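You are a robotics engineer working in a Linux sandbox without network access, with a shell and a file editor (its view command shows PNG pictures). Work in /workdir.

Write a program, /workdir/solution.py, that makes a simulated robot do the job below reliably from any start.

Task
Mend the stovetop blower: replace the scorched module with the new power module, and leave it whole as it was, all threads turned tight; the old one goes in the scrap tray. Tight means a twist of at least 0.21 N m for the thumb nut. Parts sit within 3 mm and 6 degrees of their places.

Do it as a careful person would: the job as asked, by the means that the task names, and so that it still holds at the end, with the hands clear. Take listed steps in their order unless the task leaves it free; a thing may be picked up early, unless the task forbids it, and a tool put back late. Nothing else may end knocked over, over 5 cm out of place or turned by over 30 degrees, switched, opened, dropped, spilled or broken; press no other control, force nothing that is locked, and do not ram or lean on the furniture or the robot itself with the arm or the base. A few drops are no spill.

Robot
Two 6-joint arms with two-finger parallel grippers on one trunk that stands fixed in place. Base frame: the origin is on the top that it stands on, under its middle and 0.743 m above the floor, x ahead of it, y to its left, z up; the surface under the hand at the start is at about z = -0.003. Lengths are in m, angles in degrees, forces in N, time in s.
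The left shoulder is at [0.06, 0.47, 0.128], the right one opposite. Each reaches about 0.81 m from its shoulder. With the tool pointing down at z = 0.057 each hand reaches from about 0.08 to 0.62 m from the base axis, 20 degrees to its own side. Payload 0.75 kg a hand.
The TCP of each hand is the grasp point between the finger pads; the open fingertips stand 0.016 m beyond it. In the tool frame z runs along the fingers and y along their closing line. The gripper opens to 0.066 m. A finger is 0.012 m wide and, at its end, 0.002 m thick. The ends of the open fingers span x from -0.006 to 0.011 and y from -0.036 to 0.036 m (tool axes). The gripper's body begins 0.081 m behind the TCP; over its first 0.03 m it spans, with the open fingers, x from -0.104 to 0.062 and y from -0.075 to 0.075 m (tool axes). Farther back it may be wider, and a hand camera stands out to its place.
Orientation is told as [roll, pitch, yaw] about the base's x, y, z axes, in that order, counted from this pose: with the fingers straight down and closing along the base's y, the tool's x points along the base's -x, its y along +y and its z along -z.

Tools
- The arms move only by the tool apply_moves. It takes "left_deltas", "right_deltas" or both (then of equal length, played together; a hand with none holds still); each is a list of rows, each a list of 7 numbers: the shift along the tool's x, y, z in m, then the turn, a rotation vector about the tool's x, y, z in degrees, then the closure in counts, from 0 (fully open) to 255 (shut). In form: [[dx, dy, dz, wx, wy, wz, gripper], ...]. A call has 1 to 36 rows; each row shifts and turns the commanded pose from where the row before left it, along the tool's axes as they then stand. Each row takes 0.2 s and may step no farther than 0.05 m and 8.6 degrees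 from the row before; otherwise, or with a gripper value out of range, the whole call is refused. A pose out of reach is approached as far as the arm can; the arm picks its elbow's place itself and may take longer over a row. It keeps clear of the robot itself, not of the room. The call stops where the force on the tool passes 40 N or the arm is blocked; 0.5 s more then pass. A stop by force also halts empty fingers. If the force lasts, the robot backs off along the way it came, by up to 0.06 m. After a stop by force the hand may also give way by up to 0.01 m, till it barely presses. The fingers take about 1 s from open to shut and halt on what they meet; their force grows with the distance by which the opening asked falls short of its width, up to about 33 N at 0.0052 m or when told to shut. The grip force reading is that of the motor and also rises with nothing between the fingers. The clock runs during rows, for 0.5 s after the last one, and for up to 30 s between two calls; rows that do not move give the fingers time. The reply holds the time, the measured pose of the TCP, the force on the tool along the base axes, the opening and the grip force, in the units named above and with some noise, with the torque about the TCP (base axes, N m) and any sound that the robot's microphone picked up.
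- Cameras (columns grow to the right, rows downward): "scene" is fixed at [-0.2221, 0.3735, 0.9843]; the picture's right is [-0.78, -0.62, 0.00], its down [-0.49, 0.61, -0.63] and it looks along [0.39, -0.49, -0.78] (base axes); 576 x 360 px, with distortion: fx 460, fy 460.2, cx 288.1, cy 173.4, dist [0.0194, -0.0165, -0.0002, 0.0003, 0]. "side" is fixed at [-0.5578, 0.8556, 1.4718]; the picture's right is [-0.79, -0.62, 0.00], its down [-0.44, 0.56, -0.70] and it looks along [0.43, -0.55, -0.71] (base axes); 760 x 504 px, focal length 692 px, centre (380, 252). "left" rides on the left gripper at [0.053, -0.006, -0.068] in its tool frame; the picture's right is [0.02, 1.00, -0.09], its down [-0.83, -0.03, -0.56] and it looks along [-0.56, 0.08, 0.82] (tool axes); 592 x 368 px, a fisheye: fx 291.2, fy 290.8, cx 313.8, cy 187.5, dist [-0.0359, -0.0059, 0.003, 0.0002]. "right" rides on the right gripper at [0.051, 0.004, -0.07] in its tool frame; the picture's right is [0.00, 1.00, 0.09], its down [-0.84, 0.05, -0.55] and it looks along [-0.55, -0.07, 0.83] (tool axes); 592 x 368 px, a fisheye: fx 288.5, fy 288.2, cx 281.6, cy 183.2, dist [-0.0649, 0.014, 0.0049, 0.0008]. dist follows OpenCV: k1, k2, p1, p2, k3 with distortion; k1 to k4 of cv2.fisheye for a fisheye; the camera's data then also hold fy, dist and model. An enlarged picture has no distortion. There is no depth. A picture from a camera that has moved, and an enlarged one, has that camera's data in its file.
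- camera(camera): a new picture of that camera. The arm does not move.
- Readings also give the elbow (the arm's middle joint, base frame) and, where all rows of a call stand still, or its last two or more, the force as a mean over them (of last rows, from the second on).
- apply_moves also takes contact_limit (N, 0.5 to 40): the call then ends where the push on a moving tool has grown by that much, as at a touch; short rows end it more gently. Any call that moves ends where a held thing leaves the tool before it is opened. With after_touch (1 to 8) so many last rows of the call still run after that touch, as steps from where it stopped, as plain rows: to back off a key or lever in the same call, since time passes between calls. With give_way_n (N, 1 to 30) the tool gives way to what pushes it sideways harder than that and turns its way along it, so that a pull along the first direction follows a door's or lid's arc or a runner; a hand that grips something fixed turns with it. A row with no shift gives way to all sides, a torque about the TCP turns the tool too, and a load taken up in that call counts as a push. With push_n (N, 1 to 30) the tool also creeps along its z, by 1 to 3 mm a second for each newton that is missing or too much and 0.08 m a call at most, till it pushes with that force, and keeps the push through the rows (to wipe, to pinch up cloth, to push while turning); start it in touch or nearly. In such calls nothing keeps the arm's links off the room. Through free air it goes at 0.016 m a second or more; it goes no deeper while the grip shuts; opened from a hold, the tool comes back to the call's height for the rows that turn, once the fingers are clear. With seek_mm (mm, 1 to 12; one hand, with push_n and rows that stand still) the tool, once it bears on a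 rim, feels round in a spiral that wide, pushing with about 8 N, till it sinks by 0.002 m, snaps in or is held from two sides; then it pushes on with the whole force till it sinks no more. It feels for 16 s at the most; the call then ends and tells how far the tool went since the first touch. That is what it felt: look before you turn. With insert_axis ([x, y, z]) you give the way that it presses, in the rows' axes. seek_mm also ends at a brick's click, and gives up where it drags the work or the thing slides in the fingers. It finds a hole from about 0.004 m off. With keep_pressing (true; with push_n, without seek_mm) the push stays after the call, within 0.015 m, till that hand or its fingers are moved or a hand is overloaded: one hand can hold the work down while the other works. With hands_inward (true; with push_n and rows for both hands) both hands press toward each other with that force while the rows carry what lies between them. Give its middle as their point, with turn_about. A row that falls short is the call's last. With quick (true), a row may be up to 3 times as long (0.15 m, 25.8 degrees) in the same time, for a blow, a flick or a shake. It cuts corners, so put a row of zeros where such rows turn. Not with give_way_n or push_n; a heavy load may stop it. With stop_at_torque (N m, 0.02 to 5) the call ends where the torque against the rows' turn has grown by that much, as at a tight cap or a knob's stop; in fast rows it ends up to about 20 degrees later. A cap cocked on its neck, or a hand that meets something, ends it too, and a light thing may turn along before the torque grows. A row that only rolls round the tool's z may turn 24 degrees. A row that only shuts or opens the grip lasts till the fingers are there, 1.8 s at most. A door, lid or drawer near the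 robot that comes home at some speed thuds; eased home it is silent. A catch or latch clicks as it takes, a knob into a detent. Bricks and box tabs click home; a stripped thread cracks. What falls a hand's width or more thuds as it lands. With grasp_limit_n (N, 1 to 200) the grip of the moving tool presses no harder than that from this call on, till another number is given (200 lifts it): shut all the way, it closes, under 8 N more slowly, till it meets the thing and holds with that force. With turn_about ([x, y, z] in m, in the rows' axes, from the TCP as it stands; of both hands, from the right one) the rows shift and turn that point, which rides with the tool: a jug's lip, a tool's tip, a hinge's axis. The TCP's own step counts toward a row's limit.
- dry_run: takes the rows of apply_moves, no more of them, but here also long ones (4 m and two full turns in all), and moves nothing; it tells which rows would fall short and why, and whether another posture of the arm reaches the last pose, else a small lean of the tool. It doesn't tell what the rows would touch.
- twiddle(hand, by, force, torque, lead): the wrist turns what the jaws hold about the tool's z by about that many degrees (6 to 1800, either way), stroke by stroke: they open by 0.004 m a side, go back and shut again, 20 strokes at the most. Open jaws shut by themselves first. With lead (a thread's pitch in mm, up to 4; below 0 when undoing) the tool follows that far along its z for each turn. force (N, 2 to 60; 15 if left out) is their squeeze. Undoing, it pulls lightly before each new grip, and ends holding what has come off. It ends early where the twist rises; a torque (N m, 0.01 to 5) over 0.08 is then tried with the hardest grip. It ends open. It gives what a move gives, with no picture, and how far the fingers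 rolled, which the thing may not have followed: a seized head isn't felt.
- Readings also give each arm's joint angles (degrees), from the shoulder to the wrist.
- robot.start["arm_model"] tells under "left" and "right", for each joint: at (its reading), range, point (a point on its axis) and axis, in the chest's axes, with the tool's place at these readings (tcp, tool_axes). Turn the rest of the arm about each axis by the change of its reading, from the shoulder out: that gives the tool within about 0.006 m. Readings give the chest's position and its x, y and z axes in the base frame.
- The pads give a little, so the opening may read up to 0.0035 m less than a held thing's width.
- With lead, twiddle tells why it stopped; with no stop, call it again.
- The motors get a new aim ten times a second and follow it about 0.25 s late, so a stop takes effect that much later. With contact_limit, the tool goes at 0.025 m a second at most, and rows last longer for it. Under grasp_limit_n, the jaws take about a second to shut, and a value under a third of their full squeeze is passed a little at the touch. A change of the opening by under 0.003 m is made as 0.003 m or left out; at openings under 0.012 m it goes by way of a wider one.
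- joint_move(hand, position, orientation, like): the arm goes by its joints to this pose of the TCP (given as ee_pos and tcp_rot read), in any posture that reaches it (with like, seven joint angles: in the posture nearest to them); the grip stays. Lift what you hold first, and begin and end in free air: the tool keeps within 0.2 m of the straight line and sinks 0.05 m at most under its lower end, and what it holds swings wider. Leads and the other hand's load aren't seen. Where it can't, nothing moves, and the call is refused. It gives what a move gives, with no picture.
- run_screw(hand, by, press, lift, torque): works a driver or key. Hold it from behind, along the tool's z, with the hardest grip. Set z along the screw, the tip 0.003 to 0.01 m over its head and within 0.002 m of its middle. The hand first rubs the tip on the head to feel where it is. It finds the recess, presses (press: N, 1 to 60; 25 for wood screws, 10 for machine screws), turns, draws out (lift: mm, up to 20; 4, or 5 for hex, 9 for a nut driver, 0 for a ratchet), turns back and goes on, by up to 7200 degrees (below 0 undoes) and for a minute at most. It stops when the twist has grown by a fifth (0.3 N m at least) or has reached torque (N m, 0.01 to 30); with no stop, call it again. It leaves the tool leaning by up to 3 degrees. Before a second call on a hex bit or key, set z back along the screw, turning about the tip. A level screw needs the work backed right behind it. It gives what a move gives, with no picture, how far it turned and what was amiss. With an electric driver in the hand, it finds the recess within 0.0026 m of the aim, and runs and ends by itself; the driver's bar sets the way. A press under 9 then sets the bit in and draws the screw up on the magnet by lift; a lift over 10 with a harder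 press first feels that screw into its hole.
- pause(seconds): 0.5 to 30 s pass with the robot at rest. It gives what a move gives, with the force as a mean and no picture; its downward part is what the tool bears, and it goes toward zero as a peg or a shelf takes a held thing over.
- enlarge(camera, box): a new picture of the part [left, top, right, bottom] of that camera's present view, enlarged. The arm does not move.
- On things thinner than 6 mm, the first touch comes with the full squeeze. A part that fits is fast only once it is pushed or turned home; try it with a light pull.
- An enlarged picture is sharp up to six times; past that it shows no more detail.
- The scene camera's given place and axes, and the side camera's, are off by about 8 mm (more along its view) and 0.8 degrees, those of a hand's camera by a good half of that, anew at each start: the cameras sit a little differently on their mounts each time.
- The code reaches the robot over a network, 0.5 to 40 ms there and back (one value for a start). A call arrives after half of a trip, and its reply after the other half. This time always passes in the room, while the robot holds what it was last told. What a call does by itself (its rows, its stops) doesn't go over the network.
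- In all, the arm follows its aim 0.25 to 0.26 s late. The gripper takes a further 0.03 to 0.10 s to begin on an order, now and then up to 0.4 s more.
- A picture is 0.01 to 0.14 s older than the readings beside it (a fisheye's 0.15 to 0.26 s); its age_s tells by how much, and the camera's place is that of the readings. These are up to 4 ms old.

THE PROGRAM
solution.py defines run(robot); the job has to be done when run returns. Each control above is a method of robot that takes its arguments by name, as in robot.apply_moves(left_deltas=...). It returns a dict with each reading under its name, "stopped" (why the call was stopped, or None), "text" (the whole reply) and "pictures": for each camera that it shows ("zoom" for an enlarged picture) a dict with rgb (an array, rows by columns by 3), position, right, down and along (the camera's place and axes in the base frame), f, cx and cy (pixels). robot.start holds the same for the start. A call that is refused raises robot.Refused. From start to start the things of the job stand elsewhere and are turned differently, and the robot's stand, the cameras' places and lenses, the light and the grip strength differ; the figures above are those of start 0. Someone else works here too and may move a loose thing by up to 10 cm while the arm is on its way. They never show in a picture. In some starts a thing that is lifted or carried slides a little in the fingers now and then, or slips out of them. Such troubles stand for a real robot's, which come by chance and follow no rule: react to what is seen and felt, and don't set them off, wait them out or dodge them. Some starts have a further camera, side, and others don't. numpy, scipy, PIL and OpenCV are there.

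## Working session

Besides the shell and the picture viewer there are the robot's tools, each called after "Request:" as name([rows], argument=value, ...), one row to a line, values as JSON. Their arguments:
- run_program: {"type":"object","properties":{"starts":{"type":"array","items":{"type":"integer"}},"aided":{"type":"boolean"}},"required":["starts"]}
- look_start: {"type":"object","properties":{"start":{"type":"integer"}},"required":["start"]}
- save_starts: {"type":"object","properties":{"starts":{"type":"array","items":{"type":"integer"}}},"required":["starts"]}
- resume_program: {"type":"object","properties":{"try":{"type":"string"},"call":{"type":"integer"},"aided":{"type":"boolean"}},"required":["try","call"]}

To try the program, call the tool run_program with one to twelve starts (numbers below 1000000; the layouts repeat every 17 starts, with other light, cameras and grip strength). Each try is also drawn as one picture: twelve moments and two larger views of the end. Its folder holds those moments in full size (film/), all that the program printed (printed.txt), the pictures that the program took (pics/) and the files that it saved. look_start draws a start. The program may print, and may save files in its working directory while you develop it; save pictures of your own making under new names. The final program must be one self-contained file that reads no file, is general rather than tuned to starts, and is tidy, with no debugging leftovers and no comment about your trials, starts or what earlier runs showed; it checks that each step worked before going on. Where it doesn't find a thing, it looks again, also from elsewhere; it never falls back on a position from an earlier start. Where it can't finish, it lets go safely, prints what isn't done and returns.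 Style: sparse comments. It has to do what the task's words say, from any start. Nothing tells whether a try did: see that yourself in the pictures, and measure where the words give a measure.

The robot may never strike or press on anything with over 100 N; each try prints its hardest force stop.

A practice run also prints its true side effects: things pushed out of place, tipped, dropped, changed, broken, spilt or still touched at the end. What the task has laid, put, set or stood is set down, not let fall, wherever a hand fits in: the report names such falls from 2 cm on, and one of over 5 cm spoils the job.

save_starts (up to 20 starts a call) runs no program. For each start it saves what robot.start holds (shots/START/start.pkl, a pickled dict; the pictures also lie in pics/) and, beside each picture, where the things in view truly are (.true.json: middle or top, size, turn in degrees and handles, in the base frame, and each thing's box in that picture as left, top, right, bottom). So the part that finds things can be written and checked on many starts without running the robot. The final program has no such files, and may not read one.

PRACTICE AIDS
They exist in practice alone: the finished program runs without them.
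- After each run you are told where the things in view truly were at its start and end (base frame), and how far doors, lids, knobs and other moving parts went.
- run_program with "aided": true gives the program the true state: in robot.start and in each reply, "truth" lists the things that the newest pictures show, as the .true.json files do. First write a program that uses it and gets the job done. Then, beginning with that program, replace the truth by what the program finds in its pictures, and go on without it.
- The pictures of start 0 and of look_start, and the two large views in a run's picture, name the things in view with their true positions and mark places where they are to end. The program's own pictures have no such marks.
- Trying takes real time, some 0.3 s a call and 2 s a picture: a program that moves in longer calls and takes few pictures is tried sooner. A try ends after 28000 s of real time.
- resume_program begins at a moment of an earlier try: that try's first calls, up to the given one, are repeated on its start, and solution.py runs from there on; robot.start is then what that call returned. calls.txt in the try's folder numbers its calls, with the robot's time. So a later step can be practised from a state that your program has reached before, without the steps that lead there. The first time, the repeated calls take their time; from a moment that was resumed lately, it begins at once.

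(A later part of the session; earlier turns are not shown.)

```bash
cd /workdir; du -sh . runs; ls runs | tail -20; cat build.sh; wc -l dev/parts/*.py
```

```text
1.8G	.
036_start46
036_start47
036_start48
036_start49
037_start45
038_start39
039_start19
039_start20
039_start23
039_start24
039_start25
039_start26
039_start27
039_start29
039_start30
039_start31
039_start32
039_start33
040_start29
041_start23
#!/bin/bash
# ./build.sh  -> practice build with harness ; ./build.sh final -> clean
cd /workdir; python3 - "$1" <<'P'
import glob,sys,re
s='\n\n\n'.join(open(f).read().strip('\n') for f in sorted(glob.glob('dev/parts/*.py')))+'\n'
if sys.argv[1]=='final': s=re.sub(r'(?m)^\s*note\(.*\n','',s)
else: s+=open('dev/debug.py').read()+(open('dev/'+sys.argv[1]+'.py').read() if sys.argv[1] else '')
compile(s,'solution.py','exec');open('solution.py','w').write(s);print(len(s.split('\n')),'lines')
P
  168 dev/parts/1_geometry.py
   72 dev/parts/2_models.py
  193 dev/parts/3_vision.py
  238 dev/parts/4_arm.py
  167 dev/parts/5_bench.py
  120 dev/parts/6_survey.py
  236 dev/parts/7_look.py
  478 dev/parts/8_work.py
  196 dev/parts/9_nuts.py
  184 dev/parts/z_job.py
 2052 total
```

```bash
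cd /workdir; cat dev/parts/7_look.py
```

```text
# ---------------------------------------------------------------- keeping track of things

SYMMETRY = {"nut": 20, "module": 90, "copper": 180, "sink": 180, "tray": 180, "bracket": 360, "foot": 360}
SURE = {"nut": 0.5, "module": 0.52, "copper": 0.54, "sink": 0.54, "tray": 0.35, "bracket": 0.42, "foot": 0.4}

# other ways in which a part may lie (degrees about its x), each with the point to grip (mm),
# the hand's turns, and the angle at which to let it go so that it settles further on
Tumble = namedtuple("Tumble", "angle pivot spins release")
TUMBLES = {"nut": [Tumble(41, (0, 0, 8), (90, 270), 0), Tumble(90, (0, 0, 9), (90, 270), 25),
                   Tumble(180, (0, 0, 7.5), range(0, 360, 30), 102)],
           "bracket": [Tumble(-90, (0, -46, 24.5), (90, 270), -43), Tumble(85, (0, 0, 24.5), (90, 270), 5)],
           "sink": [Tumble(90, (0, 12, 19), (0, 180), 50), Tumble(180, (0, 0, 10), (0, 180), 125)],
           "copper": [Tumble(90, (0, 14, 4), (0, 180), 55)],
           "module": [Tumble(90, (0, 0, 6), (90, 270), 45)]}


def assembly(bench, thing):
    """The shape of a thing with all that is mounted on it, and the shapes that may hide it."""
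    parts = bench.carried_by(thing)
    return Shape.union([thing.shape] + [part.shape.at(part.local) for part in parts]), bench.bodies([thing, *parts])


def fit_module(view, thing, T, covers):
    """Fits a module on top of the blower, by its colour first, as the empty pocket has the same outline."""
    guesses = [raised(T, z * MM) @ turn(z=yaw) for z in (0, -2, 2) for yaw in range(-42, 48, 6)]
    found = view.match(thing.shape, guesses, 0.04, covers, thing.colour, keep=2)
    return best_of([(0, T)] + [refine(view, thing.shape, G, [0.002] * 3 + [2] * 3, covers) for _, G in found])


def locate(bench, view, thing, T, radius):
    """Fits a thing to the view within radius of T; gives the score and the pose."""
    def merit(fit):
        return fit[0] - 0.004 * length(offset(T, fit[1])[3:5])

    shape, covers = assembly(bench, thing)
    spread, steps = np.array([0.004, 0.004, 0.004, 3, 3, 3]), [[0] * 5 + [yaw] for yaw in (0, -5, 5, -10, 10)]
    if thing.carrier:
        _, across, along = view.tool()[:3, :3].T
        shares = np.arange(-0.7 * radius, 0.71 * radius, 0.0021)
        steps = [np.r_[slide * along, 1.4 * tilt / MM * across] for slide in shares for tilt in shares]
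    elif view.arm.blinkered():
        spread = np.array([0.003, 0.003, 0.00005, 0.01, 0.01, 3])
    elif thing.kind != "bracket" and not on_blower(bench, T):
        spread = np.array([0.005, 0.005, view.arm.doubt, 0.2, 0.2, 6])
    elif thing.kind == "module":
        return fit_module(view, thing, T, covers)
    near = refine(view, shape, T, spread, covers)
    if near[0] > SURE[thing.kind] + 0.16:
        return near
    found = view.match(shape, [nudge(T, step) for step in steps], radius, covers, keep=6, axes=T[:3, :3])
    fits = [refine(view, shape, G, 2 * spread, covers, (20, 14, 9, 6, 4, 3)[first:])
            for _, G in [near, *found] for first in (0, 2)]
    far = refine(view, shape, max(fits, key=merit)[1], spread, covers)
    return far if merit(far) > merit(near) + 0.01 else near


def look(arm, thing, radius=0.02, strictness=1):
    """Measures a thing, or the blower that it is mounted on; gives the view, or None if it isn't there."""
    bench = arm.bench
    whole = bench.foot if thing.carrier is bench.foot else thing
    view = arm.zoom(thing.body().centre, whole.shape.radius + radius)
    T = whole.here()
    if whole is bench.foot:
        T = shift(*T[:2, 3], bench.table) @ turn(z=heading(T[:2, 0]))
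    score, T = locate(bench, view, whole, T, radius)
    note("look", whole.name, score, offset(whole.here(), T) * [1e3, 1e3, 1e3, 1, 1, 1], show=(view, *assembly(bench, whole), T))
    if score < strictness * SURE[whole.kind]:
        return None
    whole.place(T, whole.carrier)
    return view


def misfit(bench, view, thing):
    """Measures how a mounted part sits; gives its offset from the seat in the blower's axes."""
    covers, foot, T = bench.bodies([thing]), bench.foot.here(), thing.here()
    if thing.kind == "nut":
        foot = raised(foot, bench.table - foot[2, 3])
        for _ in range(2):
            score, T = refine(view, thing.shape, T, [0.004, 0.004, 0.006, 0.3, 0.3, 0.01], covers, (20, 14, 9, 6, 4, 3, 3))
    elif thing.kind == "module":
        score, T = fit_module(view, thing, T, covers)
    else:
        score, T = best_of([refine(view, thing.shape, raised(T, z * MM), [0.002] * 3 + [2] * 3, covers) for z in (-2, 0, 2)])
    note("misfit", thing.name, score, offset(thing.seat, inverse(foot) @ T) * [1e3, 1e3, 1e3, 1, 1, 1], show=(view, thing.shape, covers, T))
    if score < SURE[thing.kind] * 0.8:
        thing.lost = True
        raise Trouble(f"the {thing.name} isn't seen in its seat")
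    return offset(thing.seat, inverse(foot) @ T)


def lying(bench, thing, angle=0):
    """The pose in which a thing rests on the table; as a rule the bracket leans back on a blade."""
    T = turn(x=angle or (-43 if thing.kind == "bracket" else 0))
    return raised(T, bench.table - apply(T, thing.shape.corners)[:, 2].min())


def ways_of_lying(thing):
    return [0] + [tumble.angle for tumble in TUMBLES.get(thing.kind, ())]


def tumble_of(thing, T):
    return next((tumble for tumble in TUMBLES.get(thing.kind, ()) if (T @ turn(x=-tumble.angle))[2, 2] > 0.92), None)


def candidates(bench, views, thing, angle):
    """Poses at which the thing may lie under these views, the likeliest first."""
    shape, found = assembly(bench, thing)[0], []
    covers = [other.body() for other in bench.things if thing not in (other, other.carrier) and other.local is not None
              and (other is not bench.tray or shape.radius > 0.04)]
    tiles, radius = ((-0.12, 0, 0.12), 0.065) if shape.high[2] > 0.05 else ((0,), 0.2)
    rest, yaws = lying(bench, thing, angle), range(0, 360 if angle % 180 else SYMMETRY[thing.kind], 10)
    for view, x, y in itertools.product(views, tiles, tiles):
        eye, sight = view.camera()[:3, 3], view.tool()[:3, :3] @ SIGHT
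        centre = (eye + sight * (bench.table - eye[2]) / sight[2])[:2] + [x, y]
        found += view.match(shape, [shift(*centre) @ turn(z=yaw) @ rest for yaw in yaws], radius, covers, thing.colour, 30)
    twins = [other.here() for other in bench.things if other.kind == thing.kind and other is not thing]
    poses = []
    for _, T in sorted(found, key=lambda result: -result[0]):
        nearby = [sum(length((T - other)[:3, 3]) < 0.02 for other in others) for others in (twins, poses)]
        if -0.07 < T[0, 3] < 0.58 and abs(T[1, 3]) < 0.6 and nearby[0] == 0 and nearby[1] < 2:
            poses.append(T)
    return poses


def lookalikes(bench, view, thing, T):
    """Other ways of lying that can be taken for T in this view."""
    if thing.kind == "nut":
        return [T @ shift(z=thing.shape.high[2]) @ turn(y=180)]
    if thing.kind == "bracket" and tumble_of(thing, T):
        hub = pose(apply(SHAFT, [0, 0, BLADE_PLANE]) * bench.scale * MM)
        return [T @ hub @ turn(y=angle) @ turn(z=flip) @ inverse(hub) for angle in range(0, 360, 90) for flip in (0, 180)]
    if thing.kind in ("bracket", "sink", "copper") and on_blower(bench, T):
        studs = [shift(x * bench.scale * MM) for x in (-STUD_X, STUD_X)]
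        return [bench.foot.here() @ thing.seat @ stud @ turn(z=swing) @ inverse(stud)
                for stud in studs for swing in (-60, -40, -20, 20, 40, 60)]
    if thing.kind == "sink":
        faces = [turn(z=heading(T[:2, 0]) + yaw) @ lying(bench, thing, angle)
                 for angle, yaw in ((0, 0), (90, 0), (90, 180), (180, 0))]
        return [shift(*(thing.shape.at(T).centre - thing.shape.at(face).centre)[:2]) @ face for face in faces]
    eye, centre = view.camera()[:3, 3], thing.shape.at(T).centre
    stands = [other.body() for other in bench.carried_by(None) if other.kind in ("sink", "copper") and other is not thing]
    return [pose((eye - centre) * (stand.high[2] - T[2, 3]) / (eye - centre)[2]) @ T
            for stand in stands if thing.kind in ("copper", "module") and stand.hides(eye, centre[None], 0.02)[0]]


def plausible(bench, view, thing, T):
    """Whether a fit can be the thing itself, rather than its likeness in something else."""
    body = thing.shape.at(T)
    if body.low[2] < bench.table - 0.012 - 2 * view.arm.doubt:
        return False
    if thing.kind in ("module", "copper") and T[2, 3] > bench.table + 0.025:
        return view.tinted(body, thing.colour)
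    if thing.kind == "module":
        return view.tinted(body, "brass") == (thing.colour == "brass")
    if thing.kind == "nut" and not on_blower(bench, T):
        return abs(body.low[2] - bench.table) < 7 * MM
    if thing.kind == "sink" and T[2, 2] < -0.5 and view.tinted(body, "warm"):
        return False
    covers = [*bench.fixtures, bench.foot.body()] if thing.kind in ("sink", "bracket") else []
    return not any(cover.hides(view.camera()[:3, 3], body.centre[None])[0] for cover in covers)


def confirm(bench, thing, T):
    """Takes a close look at a place where the thing may be."""
    arm, body = bench.lookout(T), assembly(bench, thing)[0].at(T)
    if not arm.overlook(body.centre, np.clip(body.high[2] + 0.13, 0.2, 0.33), bench.outlook):
        return False
    view = arm.zoom(body.centre, body.radius + 0.04)
    score, T = locate(bench, view, thing, T, 0.04)
    score, T = best_of([(score, T)] + [locate(bench, view, thing, G, 0.01) for G in lookalikes(bench, view, thing, T)])
    note("confirm", thing.name, score, T[:3, 3] * 1e3, show=(view, *assembly(bench, thing), T))
    found = score >= SURE[thing.kind] and plausible(bench, view, thing, T)
    if found:
        thing.place(T)
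    return found


def scan(bench):
    """Pictures of the whole table from both hands."""
    views = []
    for arm in bench.arms:
        for x, y, yaw, lean in ((0.13, 0.29, 0, 10), (0.08, 0.14, 0, 10), (0.22, 0.14, 0, 10), (0.3, 0.14, 180, 20),
                                (0.3, 0.33, 180, 20)):
            with contextlib.suppress(NoWay):
                arm.travel(arm.via(shift(x, y * arm.sign, 0.36) @ turn(z=yaw) @ turn(y=lean) @ DOWN))
                views.append(arm.glance())
        arm.go_home()
    return views


def find_blower(bench, views):
    """Looks down on each likely nut till the whole blower shows."""
    nuts = sorted((nut for view in views for nut in spot_nuts(view)), key=lambda nut: -nut[0])
    for spin, (_, top) in zip((0, 60, -60, 120, -120, 0, 60, -60), nuts):
        arm = bench.arm_for(pose(top))
        score, T = spot_blower(arm.glance()) if arm.overlook(top, 0.36, spin) else (0, None)
        note("blower", score, top * 1e3)
        arm.go_home()
        if score > 0.22:
            return T
    raise Trouble("the blower can't be found")


def search(bench, thing, views=None):
    """Finds a thing in these views or round its last place, or else anywhere on the table."""
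    def found(views, tries):
        return any(confirm(bench, thing, T) for angle in ways_of_lying(thing)
                   for T in candidates(bench, views, thing, angle)[:tries])

    def perched():
        keep_track(bench, bench.named("heat sink"))
        return confirm(bench, thing, perches(bench, thing)[0])

    if not views:
        arm, spot = bench.lookout(thing.here()), thing.here()[:3, 3]
        views = [arm.glance() for spin in (0, 110, -110) if arm.overlook(spot, 0.36, bench.outlook + spin)]
    if not (found(views, 3) or thing.kind == "copper" and perched() or found(scan(bench), 6)):
        raise Trouble(f"the {thing.name} can't be found")


def keep_track(bench, thing):
    if not confirm(bench, thing, thing.here()):
        search(bench, thing)


def tune(arm, known):
    """Calibrates an arm on views of the whole blower from all round."""
    bench, views = arm.bench, []
    T = bench.foot.here()
    crown = apply(T, [0, 0, 0.14])
    for spin, outward, sideways in ((0, 0, 0), (50, 25, 15), (100, 5, -15), (150, 20, 0), (60, 30, -20), (0, 35, 0),
                                    (-60, 10, -20), (-100, 25, 20), (-150, 10, 0), (-30, 5, 20)):
        if arm.overlook(crown, 0.285 + outward * MM, spin, outward, sideways):
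            views.append(arm.zoom(crown, 0.1))
    arm.go_home()
    return calibrate(arm, views, T, bench.scale, known)
```

```bash
cd /workdir; cat dev/parts/1_geometry.py dev/parts/2_models.py dev/parts/3_vision.py
```

```text
"""Mend the stovetop blower: strip it down, swap its module, and build it up again."""
import contextlib
import itertools
from collections import namedtuple

import cv2
import numpy as np
from scipy.optimize import least_squares
from scipy.spatial import ConvexHull
from scipy.spatial.transform import Rotation

MM = 0.001
DEG = np.pi / 180


class Trouble(Exception):
    """A step that could not be done."""


class NoWay(Trouble):
    """A move for which there is no room."""


class Bump(Trouble):
    """A move that was stopped by force."""


# ---------------------------------------------------------------- poses

def pose(position=(0, 0, 0), rotation=None):
    T = np.eye(4)
    T[:3, 3] = position
    if rotation is not None:
        T[:3, :3] = rotation
    return T


def shift(x=0.0, y=0.0, z=0.0):
    return pose((x, y, z))


def turn(x=0.0, y=0.0, z=0.0):
    return pose(rotation=cv2.Rodrigues(np.array([x, y, z], float) * DEG)[0])


def inverse(T):
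    return np.linalg.inv(T)


def apply(T, points):
    return np.asarray(points) @ T[:3, :3].T + T[:3, 3]


def nudge(T, step):
    """Shifts T and turns it about its own origin, both along the outer axes."""
    return pose(T[:3, 3] + step[:3], turn(*step[3:6])[:3, :3] @ T[:3, :3])


def offset(A, B):
    """The step that nudges A into B."""
    swing = Rotation.from_matrix(B[:3, :3] @ A[:3, :3].T).as_rotvec(degrees=True)
    return np.r_[B[:3, 3] - A[:3, 3], swing]


def raised(T, height):
    return shift(z=height) @ T


def heading(vector):
    return np.arctan2(vector[1], vector[0]) / DEG


def length(vectors):
    return np.linalg.norm(vectors, axis=-1)


def unit(vectors):
    return vectors / (length(vectors)[..., None] + 1e-12)


# ---------------------------------------------------------------- shapes

def block(xs, ys, zs):
    return np.array(list(itertools.product(xs, ys, zs)), float)


def drum(x, y, radius, zs, sides=24):
    angles = np.arange(sides) * 2 * np.pi / sides
    return np.array([(x + radius * np.cos(a), y + radius * np.sin(a), z) for z in zs for a in angles])


def stitches(a, b, normal, other, spacing):
    """Rows of point, tangent and the two face normals along one edge."""
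    count = max(1, round(length(b - a) / spacing))
    return [np.r_[a + (b - a) * (k + 0.5) / count, unit(b - a), normal, other] for k in range(count)]


class Shape:
    """Convex solids, with points along their edges."""

    def __init__(self, solids, edges):
        self.solids, self.edges = solids, edges
        self.corners = np.vstack([corners for _, corners in solids])
        self.low, self.high = self.corners.min(0), self.corners.max(0)
        self.centre, self.radius = (self.low + self.high) / 2, length((self.high - self.low)[:2]) / 2

    @classmethod
    def build(cls, solids, holes=(), scale=1.0, spacing=2.5):
        hulls, edges = [], []
        for corners in solids:
            hull = ConvexHull(corners)
            planes = np.unique(hull.equations.round(5), axis=0)
            hulls.append((planes * [1, 1, 1, scale * MM], corners[hull.vertices] * scale * MM))
            for i, k in np.ndindex(hull.neighbors.shape):
                j = hull.neighbors[i, k]
                normals = hull.equations[[i, j], :3]
                if i < j and normals[0] @ normals[1] < 0.9999:
                    edges += stitches(*corners[np.delete(hull.simplices[i], k)], *normals, spacing)
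        for x, y, z, radius in holes:
            rim = drum(x, y, radius, [z], 20)
            for a, b in zip(rim, np.roll(rim, 1, 0)):
                edges += stitches(a, b, (0, 0, 1), (0, 0, 0), spacing)
        edges = np.array(edges)
        edges[:, :3] *= scale * MM
        return cls(hulls, edges)

    @classmethod
    def union(cls, shapes):
        return cls([s for shape in shapes for s in shape.solids], np.vstack([s.edges for s in shapes]))

    def at(self, T):
        back = inverse(T)
        edges = (self.edges.reshape(-1, 3) @ T[:3, :3].T).reshape(-1, 12)
        edges[:, :3] += T[:3, 3]
        return Shape([(planes @ back, apply(T, corners)) for planes, corners in self.solids], edges)

    def outline(self, eye):
        """Creases that face the eye, and the silhouettes of round faces."""
        points, _, first, second = np.split(self.edges, 4, axis=1)
        facing = [((eye - points) * normal).sum(1) > 0 for normal in (first, second)]
        crease = (first * second).sum(1) < 0.7
        return self.edges[np.where(crease, facing[0] | facing[1], facing[0] ^ facing[1]), :6]

    def hides(self, eye, points, slack=-0.15 * MM):
        hidden = np.zeros(len(points), bool)
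        for planes, _ in self.solids:
            rate = (points - eye) @ planes[:, :3].T + 1e-12
            cut = (slack - planes[:, :3] @ eye - planes[:, 3]) / rate
            hidden |= np.where(rate < 0, cut, 0).max(1) < np.where(rate > 0, cut, 1).min(1).clip(max=1)
        return hidden

    def distance(self, points, limit):
        points = points[((points > self.low - limit) & (points < self.high + limit)).all(1)]
        for planes, corners in self.solids:
            near = ((points > corners.min(0) - limit) & (points < corners.max(0) + limit)).all(1)
            if near.any():
                limit = min(limit, (points[near] @ planes[:, :3].T + planes[:, 3]).max(1).min())
                if limit < 0:
                    break
        return limit

    def clearance(self, others, limit):
        for other in others:
            if limit > 0 and (self.low < other.high + limit).all() and (self.high > other.low - limit).all():
                limit = self.distance(other.edges[:, :3], other.distance(self.edges[:, :3], limit))
        return limit


# ---------------------------------------------------------------- the parts, in mm at scale 1

STUD_X, STUD_TOP = 50, 156.5
SEAT = {"foot": 0, "module": 78, "copper": 90, "sink": 98, "bracket": 136, "nut": 144}
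SHAFT, BLADE_PLANE = shift(z=24.5) @ turn(x=90), 37
BLADE = ((9, 4), (25, 11), (48, 16), (65, 12), (71.5, 4))


def seat(kind, scale, x=0):
    return shift(x * scale * MM, 0, SEAT[kind] * scale * MM)


def bores(z):
    return [(x, 0, z, 3.2) for x in (-STUD_X, STUD_X)]


def propeller():
    blade = np.array([(r, side * w, t) for r, w in BLADE for side in (-1, 1) for t in (-1, 1)])
    blades = [apply(shift(z=BLADE_PLANE) @ turn(z=90 * k) @ turn(x=20), blade) for k in range(4)]
    return [apply(SHAFT, solid) for solid in blades + [drum(0, 0, 11, (30, 53.5), 16)]]


def model(kind, scale):
    studs = (-STUD_X, STUD_X)
    if kind == "foot":
        rims = [block((-24, 24), (s * 21, s * 24), (78, 80.5)) for s in (-1, 1)]
        solids = [block((-62, 62), (-42, 42), (0, 7.5)), block((-62, 62), (-26, 26), (70, 78))]
        solids += rims + [apply(turn(z=90), rim) for rim in rims]
        solids += [np.vstack([drum(x, 0, 2.5, (78, STUD_TOP - 0.6), 16), drum(x, 0, 1.9, [STUD_TOP], 16)]) for x in studs]
        return Shape.build(solids, (), scale)
    if kind == "module":
        return Shape.build([block((-20, 20), (-20, 20), (0, 12))], (), scale, 1.5)
    if kind == "copper":
        return Shape.build([block((-60, 60), (-20, 20), (0, 8))], bores(8), scale)
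    if kind == "sink":
        fins = [block((x - 1.1, x + 1.1), (-25, 25), (5, 38)) for x in np.linspace(-36, 36, 9)]
        tubes = [drum(x, 0, 8, (5, 38)) for x in studs]
        return Shape.build([block((-62, 62), (-25, 25), (0, 5))] + fins + tubes, bores(38), scale, 4)
    if kind == "bracket":
        solids = [block((-60, 60), (-15, 15), (0, 7)), apply(SHAFT, drum(0, 0, 14.2, (-16, 26)))]
        return Shape.build(solids + propeller(), bores(7), scale)
    if kind == "nut":
        return Shape.build([drum(0, 0, 12.8, (5, 15), 36), drum(0, 0, 7, (0, 5))], [(0, 0, 15, 3)], scale)
    walls = [block((-62, 62), (s * 44.5, s * 47.5), (4, 24)) for s in (-1, 1)]
    walls += [block((s * 59, s * 62), (-47.5, 47.5), (4, 24)) for s in (-1, 1)]
    return Shape.build(walls + [block((-62, 62), (-47.5, 47.5), (0, 4))], spacing=5)


FINGER = Shape.build([np.vstack([block((-2.6, 7.8), (0, 1.5), [16.8]), block((-20, 21), (6, 26), [-36]),
                                 block((-27, 27), (8.5, 28), (-55, -72))])], spacing=4)
PALM = Shape.build([block((-20, 20), (-30, 30), (-58, -78)), block((-22, 22), (-75, 75), (-78, -102)),
                    block((40, 64), (-17, 17), (-68, -125)), block((-108, 40), (-23, 23), (-90, -140)),
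                    block((-35, 35), (-35, 35), (-100, -230))], spacing=8)
PAD = shift(2.6 * MM, 0, 16.8 * MM)
SLEEVE = Shape.build([drum(0, 0, 42, (-30, 330), 8)], spacing=15)
POLE = Shape.build([np.vstack([drum(0, 0, 58, (-10, 25), 12), drum(0, 0, 36, [125], 12)]),
                    np.vstack([drum(0, 0, 24, (0, 110), 8), drum(-200, 0, 24, (0, 600), 8)])], spacing=10)
BASES = [Shape.build([block((-90, 190), (y - 110, y + 110), (-10, 25)), drum(60, y, 90, (25, 180), 12)], spacing=15)
         for y in (-470, 470)]
LEAFLET = Shape.build([block((0, 192), (-210, 210), (0, 4)),
                       np.vstack([block((1, 5), (-210, 210), [4]), block((150, 154), (-210, 210), [265])])], spacing=12)


def easel(margin):
    """A wedge round the leaflet and its stand, with that margin (mm) at the foot and a wide one at the top."""
    foot = block((-margin, 192 + 2 * margin), (-210 - 2 * margin, 210 + 2 * margin), (0, 10))
    return Shape.build([np.vstack([foot, block((145, 230), (-250, 250), [295])])], spacing=10)


def fingers(gap):
    return Shape.union([FINGER.at(np.diag([1, side, 1, 1.0]) @ shift(y=gap / 2)) for side in (-1, 1)])

# ---------------------------------------------------------------- vision

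def camera_pose(picture):
    u, _, v = np.linalg.svd(np.column_stack([picture[k] for k in ("right", "down", "along")]))
    return pose(picture["position"], u @ v)


def pixels(lens, points):
    """Picture places of points that are given in the camera's own axes."""
    if lens.get("model") == "fisheye":
        radius = length(points[..., :2]) + 1e-12
        angle = np.arctan2(radius, points[..., 2]).clip(max=1.4)
        gain = angle * np.polyval([*lens["dist"][::-1], 1], angle ** 2) / radius
    else:
        gain = 1 / points[..., 2].clip(min=1e-4)
    return points[..., :2] * gain[..., None] * [lens["f"], lens.get("fy", lens["f"])] + [lens["cx"], lens["cy"]]


def sample(image, places):
    return cv2.remap(image, places.astype("f4"), None, cv2.INTER_LINEAR, borderValue=(90, 90, 90))


def tint(colour, image):
    """How well each pixel of a white-balanced plan view has this colour, from 0 to 1."""
    r, g, b = cv2.split(cv2.GaussianBlur(image, (0, 0), 1) + 6)
    warm, red = (r - b) / (r + b), (r - g) / (r + g)
    if colour == "brass":
        return np.clip(np.minimum(warm * 6 - 0.5, 3.6 - red * 8), 0, 1)
    if colour == "red":
        return np.clip(red * 8 - 1.6, 0, 1)
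    if colour == "warm":
        return np.clip(warm * 6 - 1, 0, 1)
    level = (r + g + b) / 3
    level = level / (cv2.medianBlur((level / 2).clip(0, 255).astype("u1"), 101) * 2.0 + 1)
    return np.clip(np.minimum(level * 5 - 5, 2 - abs(warm) * 8), 0, 1)


class View:
    """A hand camera's picture, with the joint angles at which it was taken."""

    def __init__(self, arm, picture):
        self.arm, self.q, self.gap, self.lens = arm, arm.q, arm.gap, picture
        self.mount = inverse(arm.forward(arm.q)) @ camera_pose(picture)
        image = np.asarray(picture["rgb"], "f4") / arm.white
        self.image = cv2.GaussianBlur(image * np.float32(130 / max(np.percentile(image, 80), 15)), (0, 0), 0.8)
        self.size = np.array(image.shape[1::-1])

    def tool(self, errors=None):
        return self.arm.tool(self.q, errors)

    def camera(self, errors=None):
        return self.tool(errors) @ nudge(self.mount, (self.arm.errors if errors is None else errors)[11:17])

    def shows(self, points, covers=()):
        camera = self.camera()
        local = apply(inverse(camera), points)
        places = pixels(self.lens, local)
        shown = (places > 4).all(1) & (places < self.size - 5).all(1) & (unit(local)[:, 2] > 0.55)
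        shown[shown] = ~fingers(self.gap).at(self.tool()).hides(camera[:3, 3], points[shown], self.arm.doubt)
        for cover in covers:
            shown[shown] = ~cover.hides(camera[:3, 3], points[shown])
        return shown

    def edges(self, shape, T, covers=()):
        """The shape's edge points and tangents that this picture can show."""
        edges = shape.outline(apply(inverse(T), self.camera()[:3, 3]))
        return edges[self.shows(apply(T, edges[:, :3]), [shape.at(T), *covers])]

    def trace(self, edges, relative, reach):
        """Seeks each edge across its direction; gives the places found, the normals and the strengths."""
        if not len(edges):
            return np.zeros((0, 2)), np.zeros((0, 2)), np.zeros(0)
        places = pixels(self.lens, apply(relative, edges[:, :3]))
        along = unit(pixels(self.lens, apply(relative, edges[:, :3] + 1e-5 * edges[:, 3:])) - places)
        across = along[:, ::-1] * [1, -1]
        steps = np.arange(-reach - 2, reach + 3)
        line = places[:, None] + steps[:, None] * across[:, None]
        strips = [sample(self.image, line + k * along[:, None]) for k in (-2, 0, 2)]
        profile = sum(strips) / 3
        slope = length(profile[:, 2:] - profile[:, :-2])
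        before, middle, after = slope[:, :-2], slope[:, 1:-1], slope[:, 2:]
        floor = 2.5 + 0.03 * length(profile[:, 2:-2]) + 0.7 * length(strips[2] - strips[0])[:, 2:-2]
        strength = (middle >= before) * (middle > after) * middle ** 2 / (middle ** 2 + floor ** 2)
        best = np.arange(len(edges)), (strength * middle ** 0.3 * np.exp(-(steps[2:-2] / reach) ** 2 * 1.5)).argmax(1)
        fraction = (after - before)[best] / (2 * (2 * middle - before - after)[best].clip(min=1e-3))
        return places + (steps[2:-2][best[1]] + fraction.clip(-0.5, 0.5))[:, None] * across, across, strength[best]

    def agreement(self, shape, T, covers=()):
        """The share of the shape's edges that the picture has where they should be."""
        edges, relative = self.edges(shape, T, covers), inverse(self.camera()) @ T
        found, _, strength = self.trace(edges, relative, 3)
        miss = length(found - pixels(self.lens, apply(relative, edges[:, :3])))
        return (strength * np.exp(-(miss / 1.8) ** 2)).sum() / (len(edges) + 5)

    def tinted(self, body, colour):
        """Whether the top of a flat body has this colour."""
        image, grid = self.plan(shift(*body.centre[:2], body.high[2] - MM), 100, MM)
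        points = grid.reshape(-1, 3)
        top = body.hides(self.camera()[:3, 3], points) & self.shows(points)
        return tint(colour, image).ravel()[top].sum() > 0.3 * top.sum()

    def plan(self, plane, half, cell):
        """The picture laid out on a frame's x-y plane, and that plane's points."""
        steps = np.arange(-half, half + 1) * cell
        grid = apply(plane, np.stack([*np.meshgrid(steps, steps), np.zeros((len(steps),) * 2)], -1))
        camera = self.camera()
        blur = 0.4 * cell * self.lens["f"] / length((camera - plane)[:3, 3])
        image = cv2.GaussianBlur(self.image, (0, 0), blur) if blur > 0.6 else self.image
        return sample(image, pixels(self.lens, apply(inverse(camera), grid))), grid

    def match(self, shape, guesses, radius, covers=(), colour=None, keep=3, axes=None):
        """Slides each guessed pose over the picture, along x and y of the axes; gives the best (score, pose) pairs."""
        plane = pose(guesses[0][:3, 3], axes)
        plane = plane @ shift(z=np.percentile(apply(inverse(plane) @ guesses[0], shape.corners)[:, 2], 60))
        eye, flat = self.camera()[:3, 3], inverse(plane)
        cell = float(np.clip(length(apply(flat, eye)) / 300, 0.5 * MM, MM))
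        span = int(radius / cell)
        rim = int((length(apply(flat @ guesses[0], shape.corners)).max() * 1.2 + 0.01) / cell)
        image, grid = self.plan(plane, span + rim, cell)
        gy, gx = np.gradient(np.log(cv2.GaussianBlur(image, (0, 0), 0.7) + 25), axis=(0, 1))
        field = np.stack([(gx * gx - gy * gy).sum(-1), (2 * gx * gy).sum(-1)], -1)
        field /= (gx * gx + gy * gy).sum(-1)[..., None] + 0.04 ** 2
        hue = tint(colour, image).astype("f4") if colour else 1
        if covers and radius >= 0.06:
            shown = self.shows(grid[::4, ::4].reshape(-1, 3), covers).reshape(grid[::4, ::4].shape[:2])
            shown = cv2.resize(shown.astype("f4"), image.shape[:2])
            field, hue = field * shown[..., None], hue * shown
        results = []
        for T in guesses:
            placed = shape.at(T)
            edges = placed.outline(eye)
            edges = edges[~placed.hides(eye, edges[:, :3])]
            whole = len(edges)
            if radius < 0.06:
                edges = edges[self.shows(edges[:, :3], covers)]
            rays = (np.stack([edges[:, :3], edges[:, :3] + 1e-5 * edges[:, 3:]]) - eye) @ plane[:3, :3]
            spots = (apply(flat, eye) - rays * apply(flat, eye)[2] / rays[..., 2:].clip(max=-1e-3))[..., :2] / cell
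            spots = spots[:, (abs(spots[0]) < rim - 1).all(1)]
            if spots.shape[1] < 15:
                continue
            dx, dy = unit(spots[1] - spots[0]).T
            cells = (spots[0] + rim).round().astype("i4")
            stencil = np.zeros((2 * rim + 1, 2 * rim + 1, 2), "f4")
            np.add.at(stencil, (cells[:, 1], cells[:, 0]), np.c_[dy * dy - dx * dx, -2 * dx * dy])
            score = cv2.matchTemplate(field, stencil, cv2.TM_CCORR) / (len(cells) * whole) ** 0.5
            if colour:
                patch = cv2.fillConvexPoly(np.zeros(stencil.shape[:2], "f4"), cv2.convexHull(cells), 1)
                score = (score + 0.1) * cv2.matchTemplate(hue, patch / patch.sum(), cv2.TM_CCORR) ** 2
            for _ in range(keep):
                _, top, _, spot = cv2.minMaxLoc(score)
                results.append((top, plane @ shift(*(np.array(spot) - span) * cell) @ flat @ T))
                cv2.circle(score, spot, max(5, span // 12), -1, -1)
        return sorted(results, key=lambda result: -result[0])[:keep]


def adjust(sightings, spread, reaches, start=None):
    """Fits values with the given prior spread so that the edges fall on those in the pictures.

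    Each sighting is a view, its edges, and their pose in the camera as a function of the values.
    """
    spread = np.array(spread, float)
    values = np.zeros(len(spread)) if start is None else np.array(start, float)
    for reach in reaches:
        rows, misses, weights = [], [], []
        for view, edges, relative in sightings:
            found, across, strength = view.trace(edges, relative(values), reach)
            trials = values + np.vstack([0 * spread, np.diag(spread) * 1e-3])
            gaps = np.array([((pixels(view.lens, apply(relative(v), edges[:, :3])) - found) * across).sum(1)
                             for v in trials])
            rows.append((gaps[1:] - gaps[0]).T * 1e3)
            misses.append(gaps[0])
            weights.append(strength ** 2 * 100 / (len(edges) + 50))
        rows, misses, weights = np.vstack(rows), np.concatenate(misses), np.concatenate(weights)
        step = np.zeros(len(spread))
        for _ in range(5):
            trust = weights / (1 + ((misses + rows @ step) / (0.45 * reach)) ** 2) ** 2 * (3 / reach) ** 2
            step = -np.linalg.solve(rows.T * trust @ rows + np.eye(len(spread)), rows.T * trust @ misses + values / spread)
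        values = values + step * spread
    return values


def refine(view, shape, T, spread, covers=(), reaches=(8, 5, 3, 3, 3)):
    """How well the shape fits the view near T, and the pose at which it does."""
    camera = inverse(view.camera())
    sighting = view, view.edges(shape, T, covers), lambda step: camera @ nudge(T, step)
    fitted = nudge(T, adjust([sighting], spread, reaches))
    return view.agreement(shape, fitted, covers), fitted


def best_of(results):
    return max(results, key=lambda result: result[0], default=(0.0, None))
```

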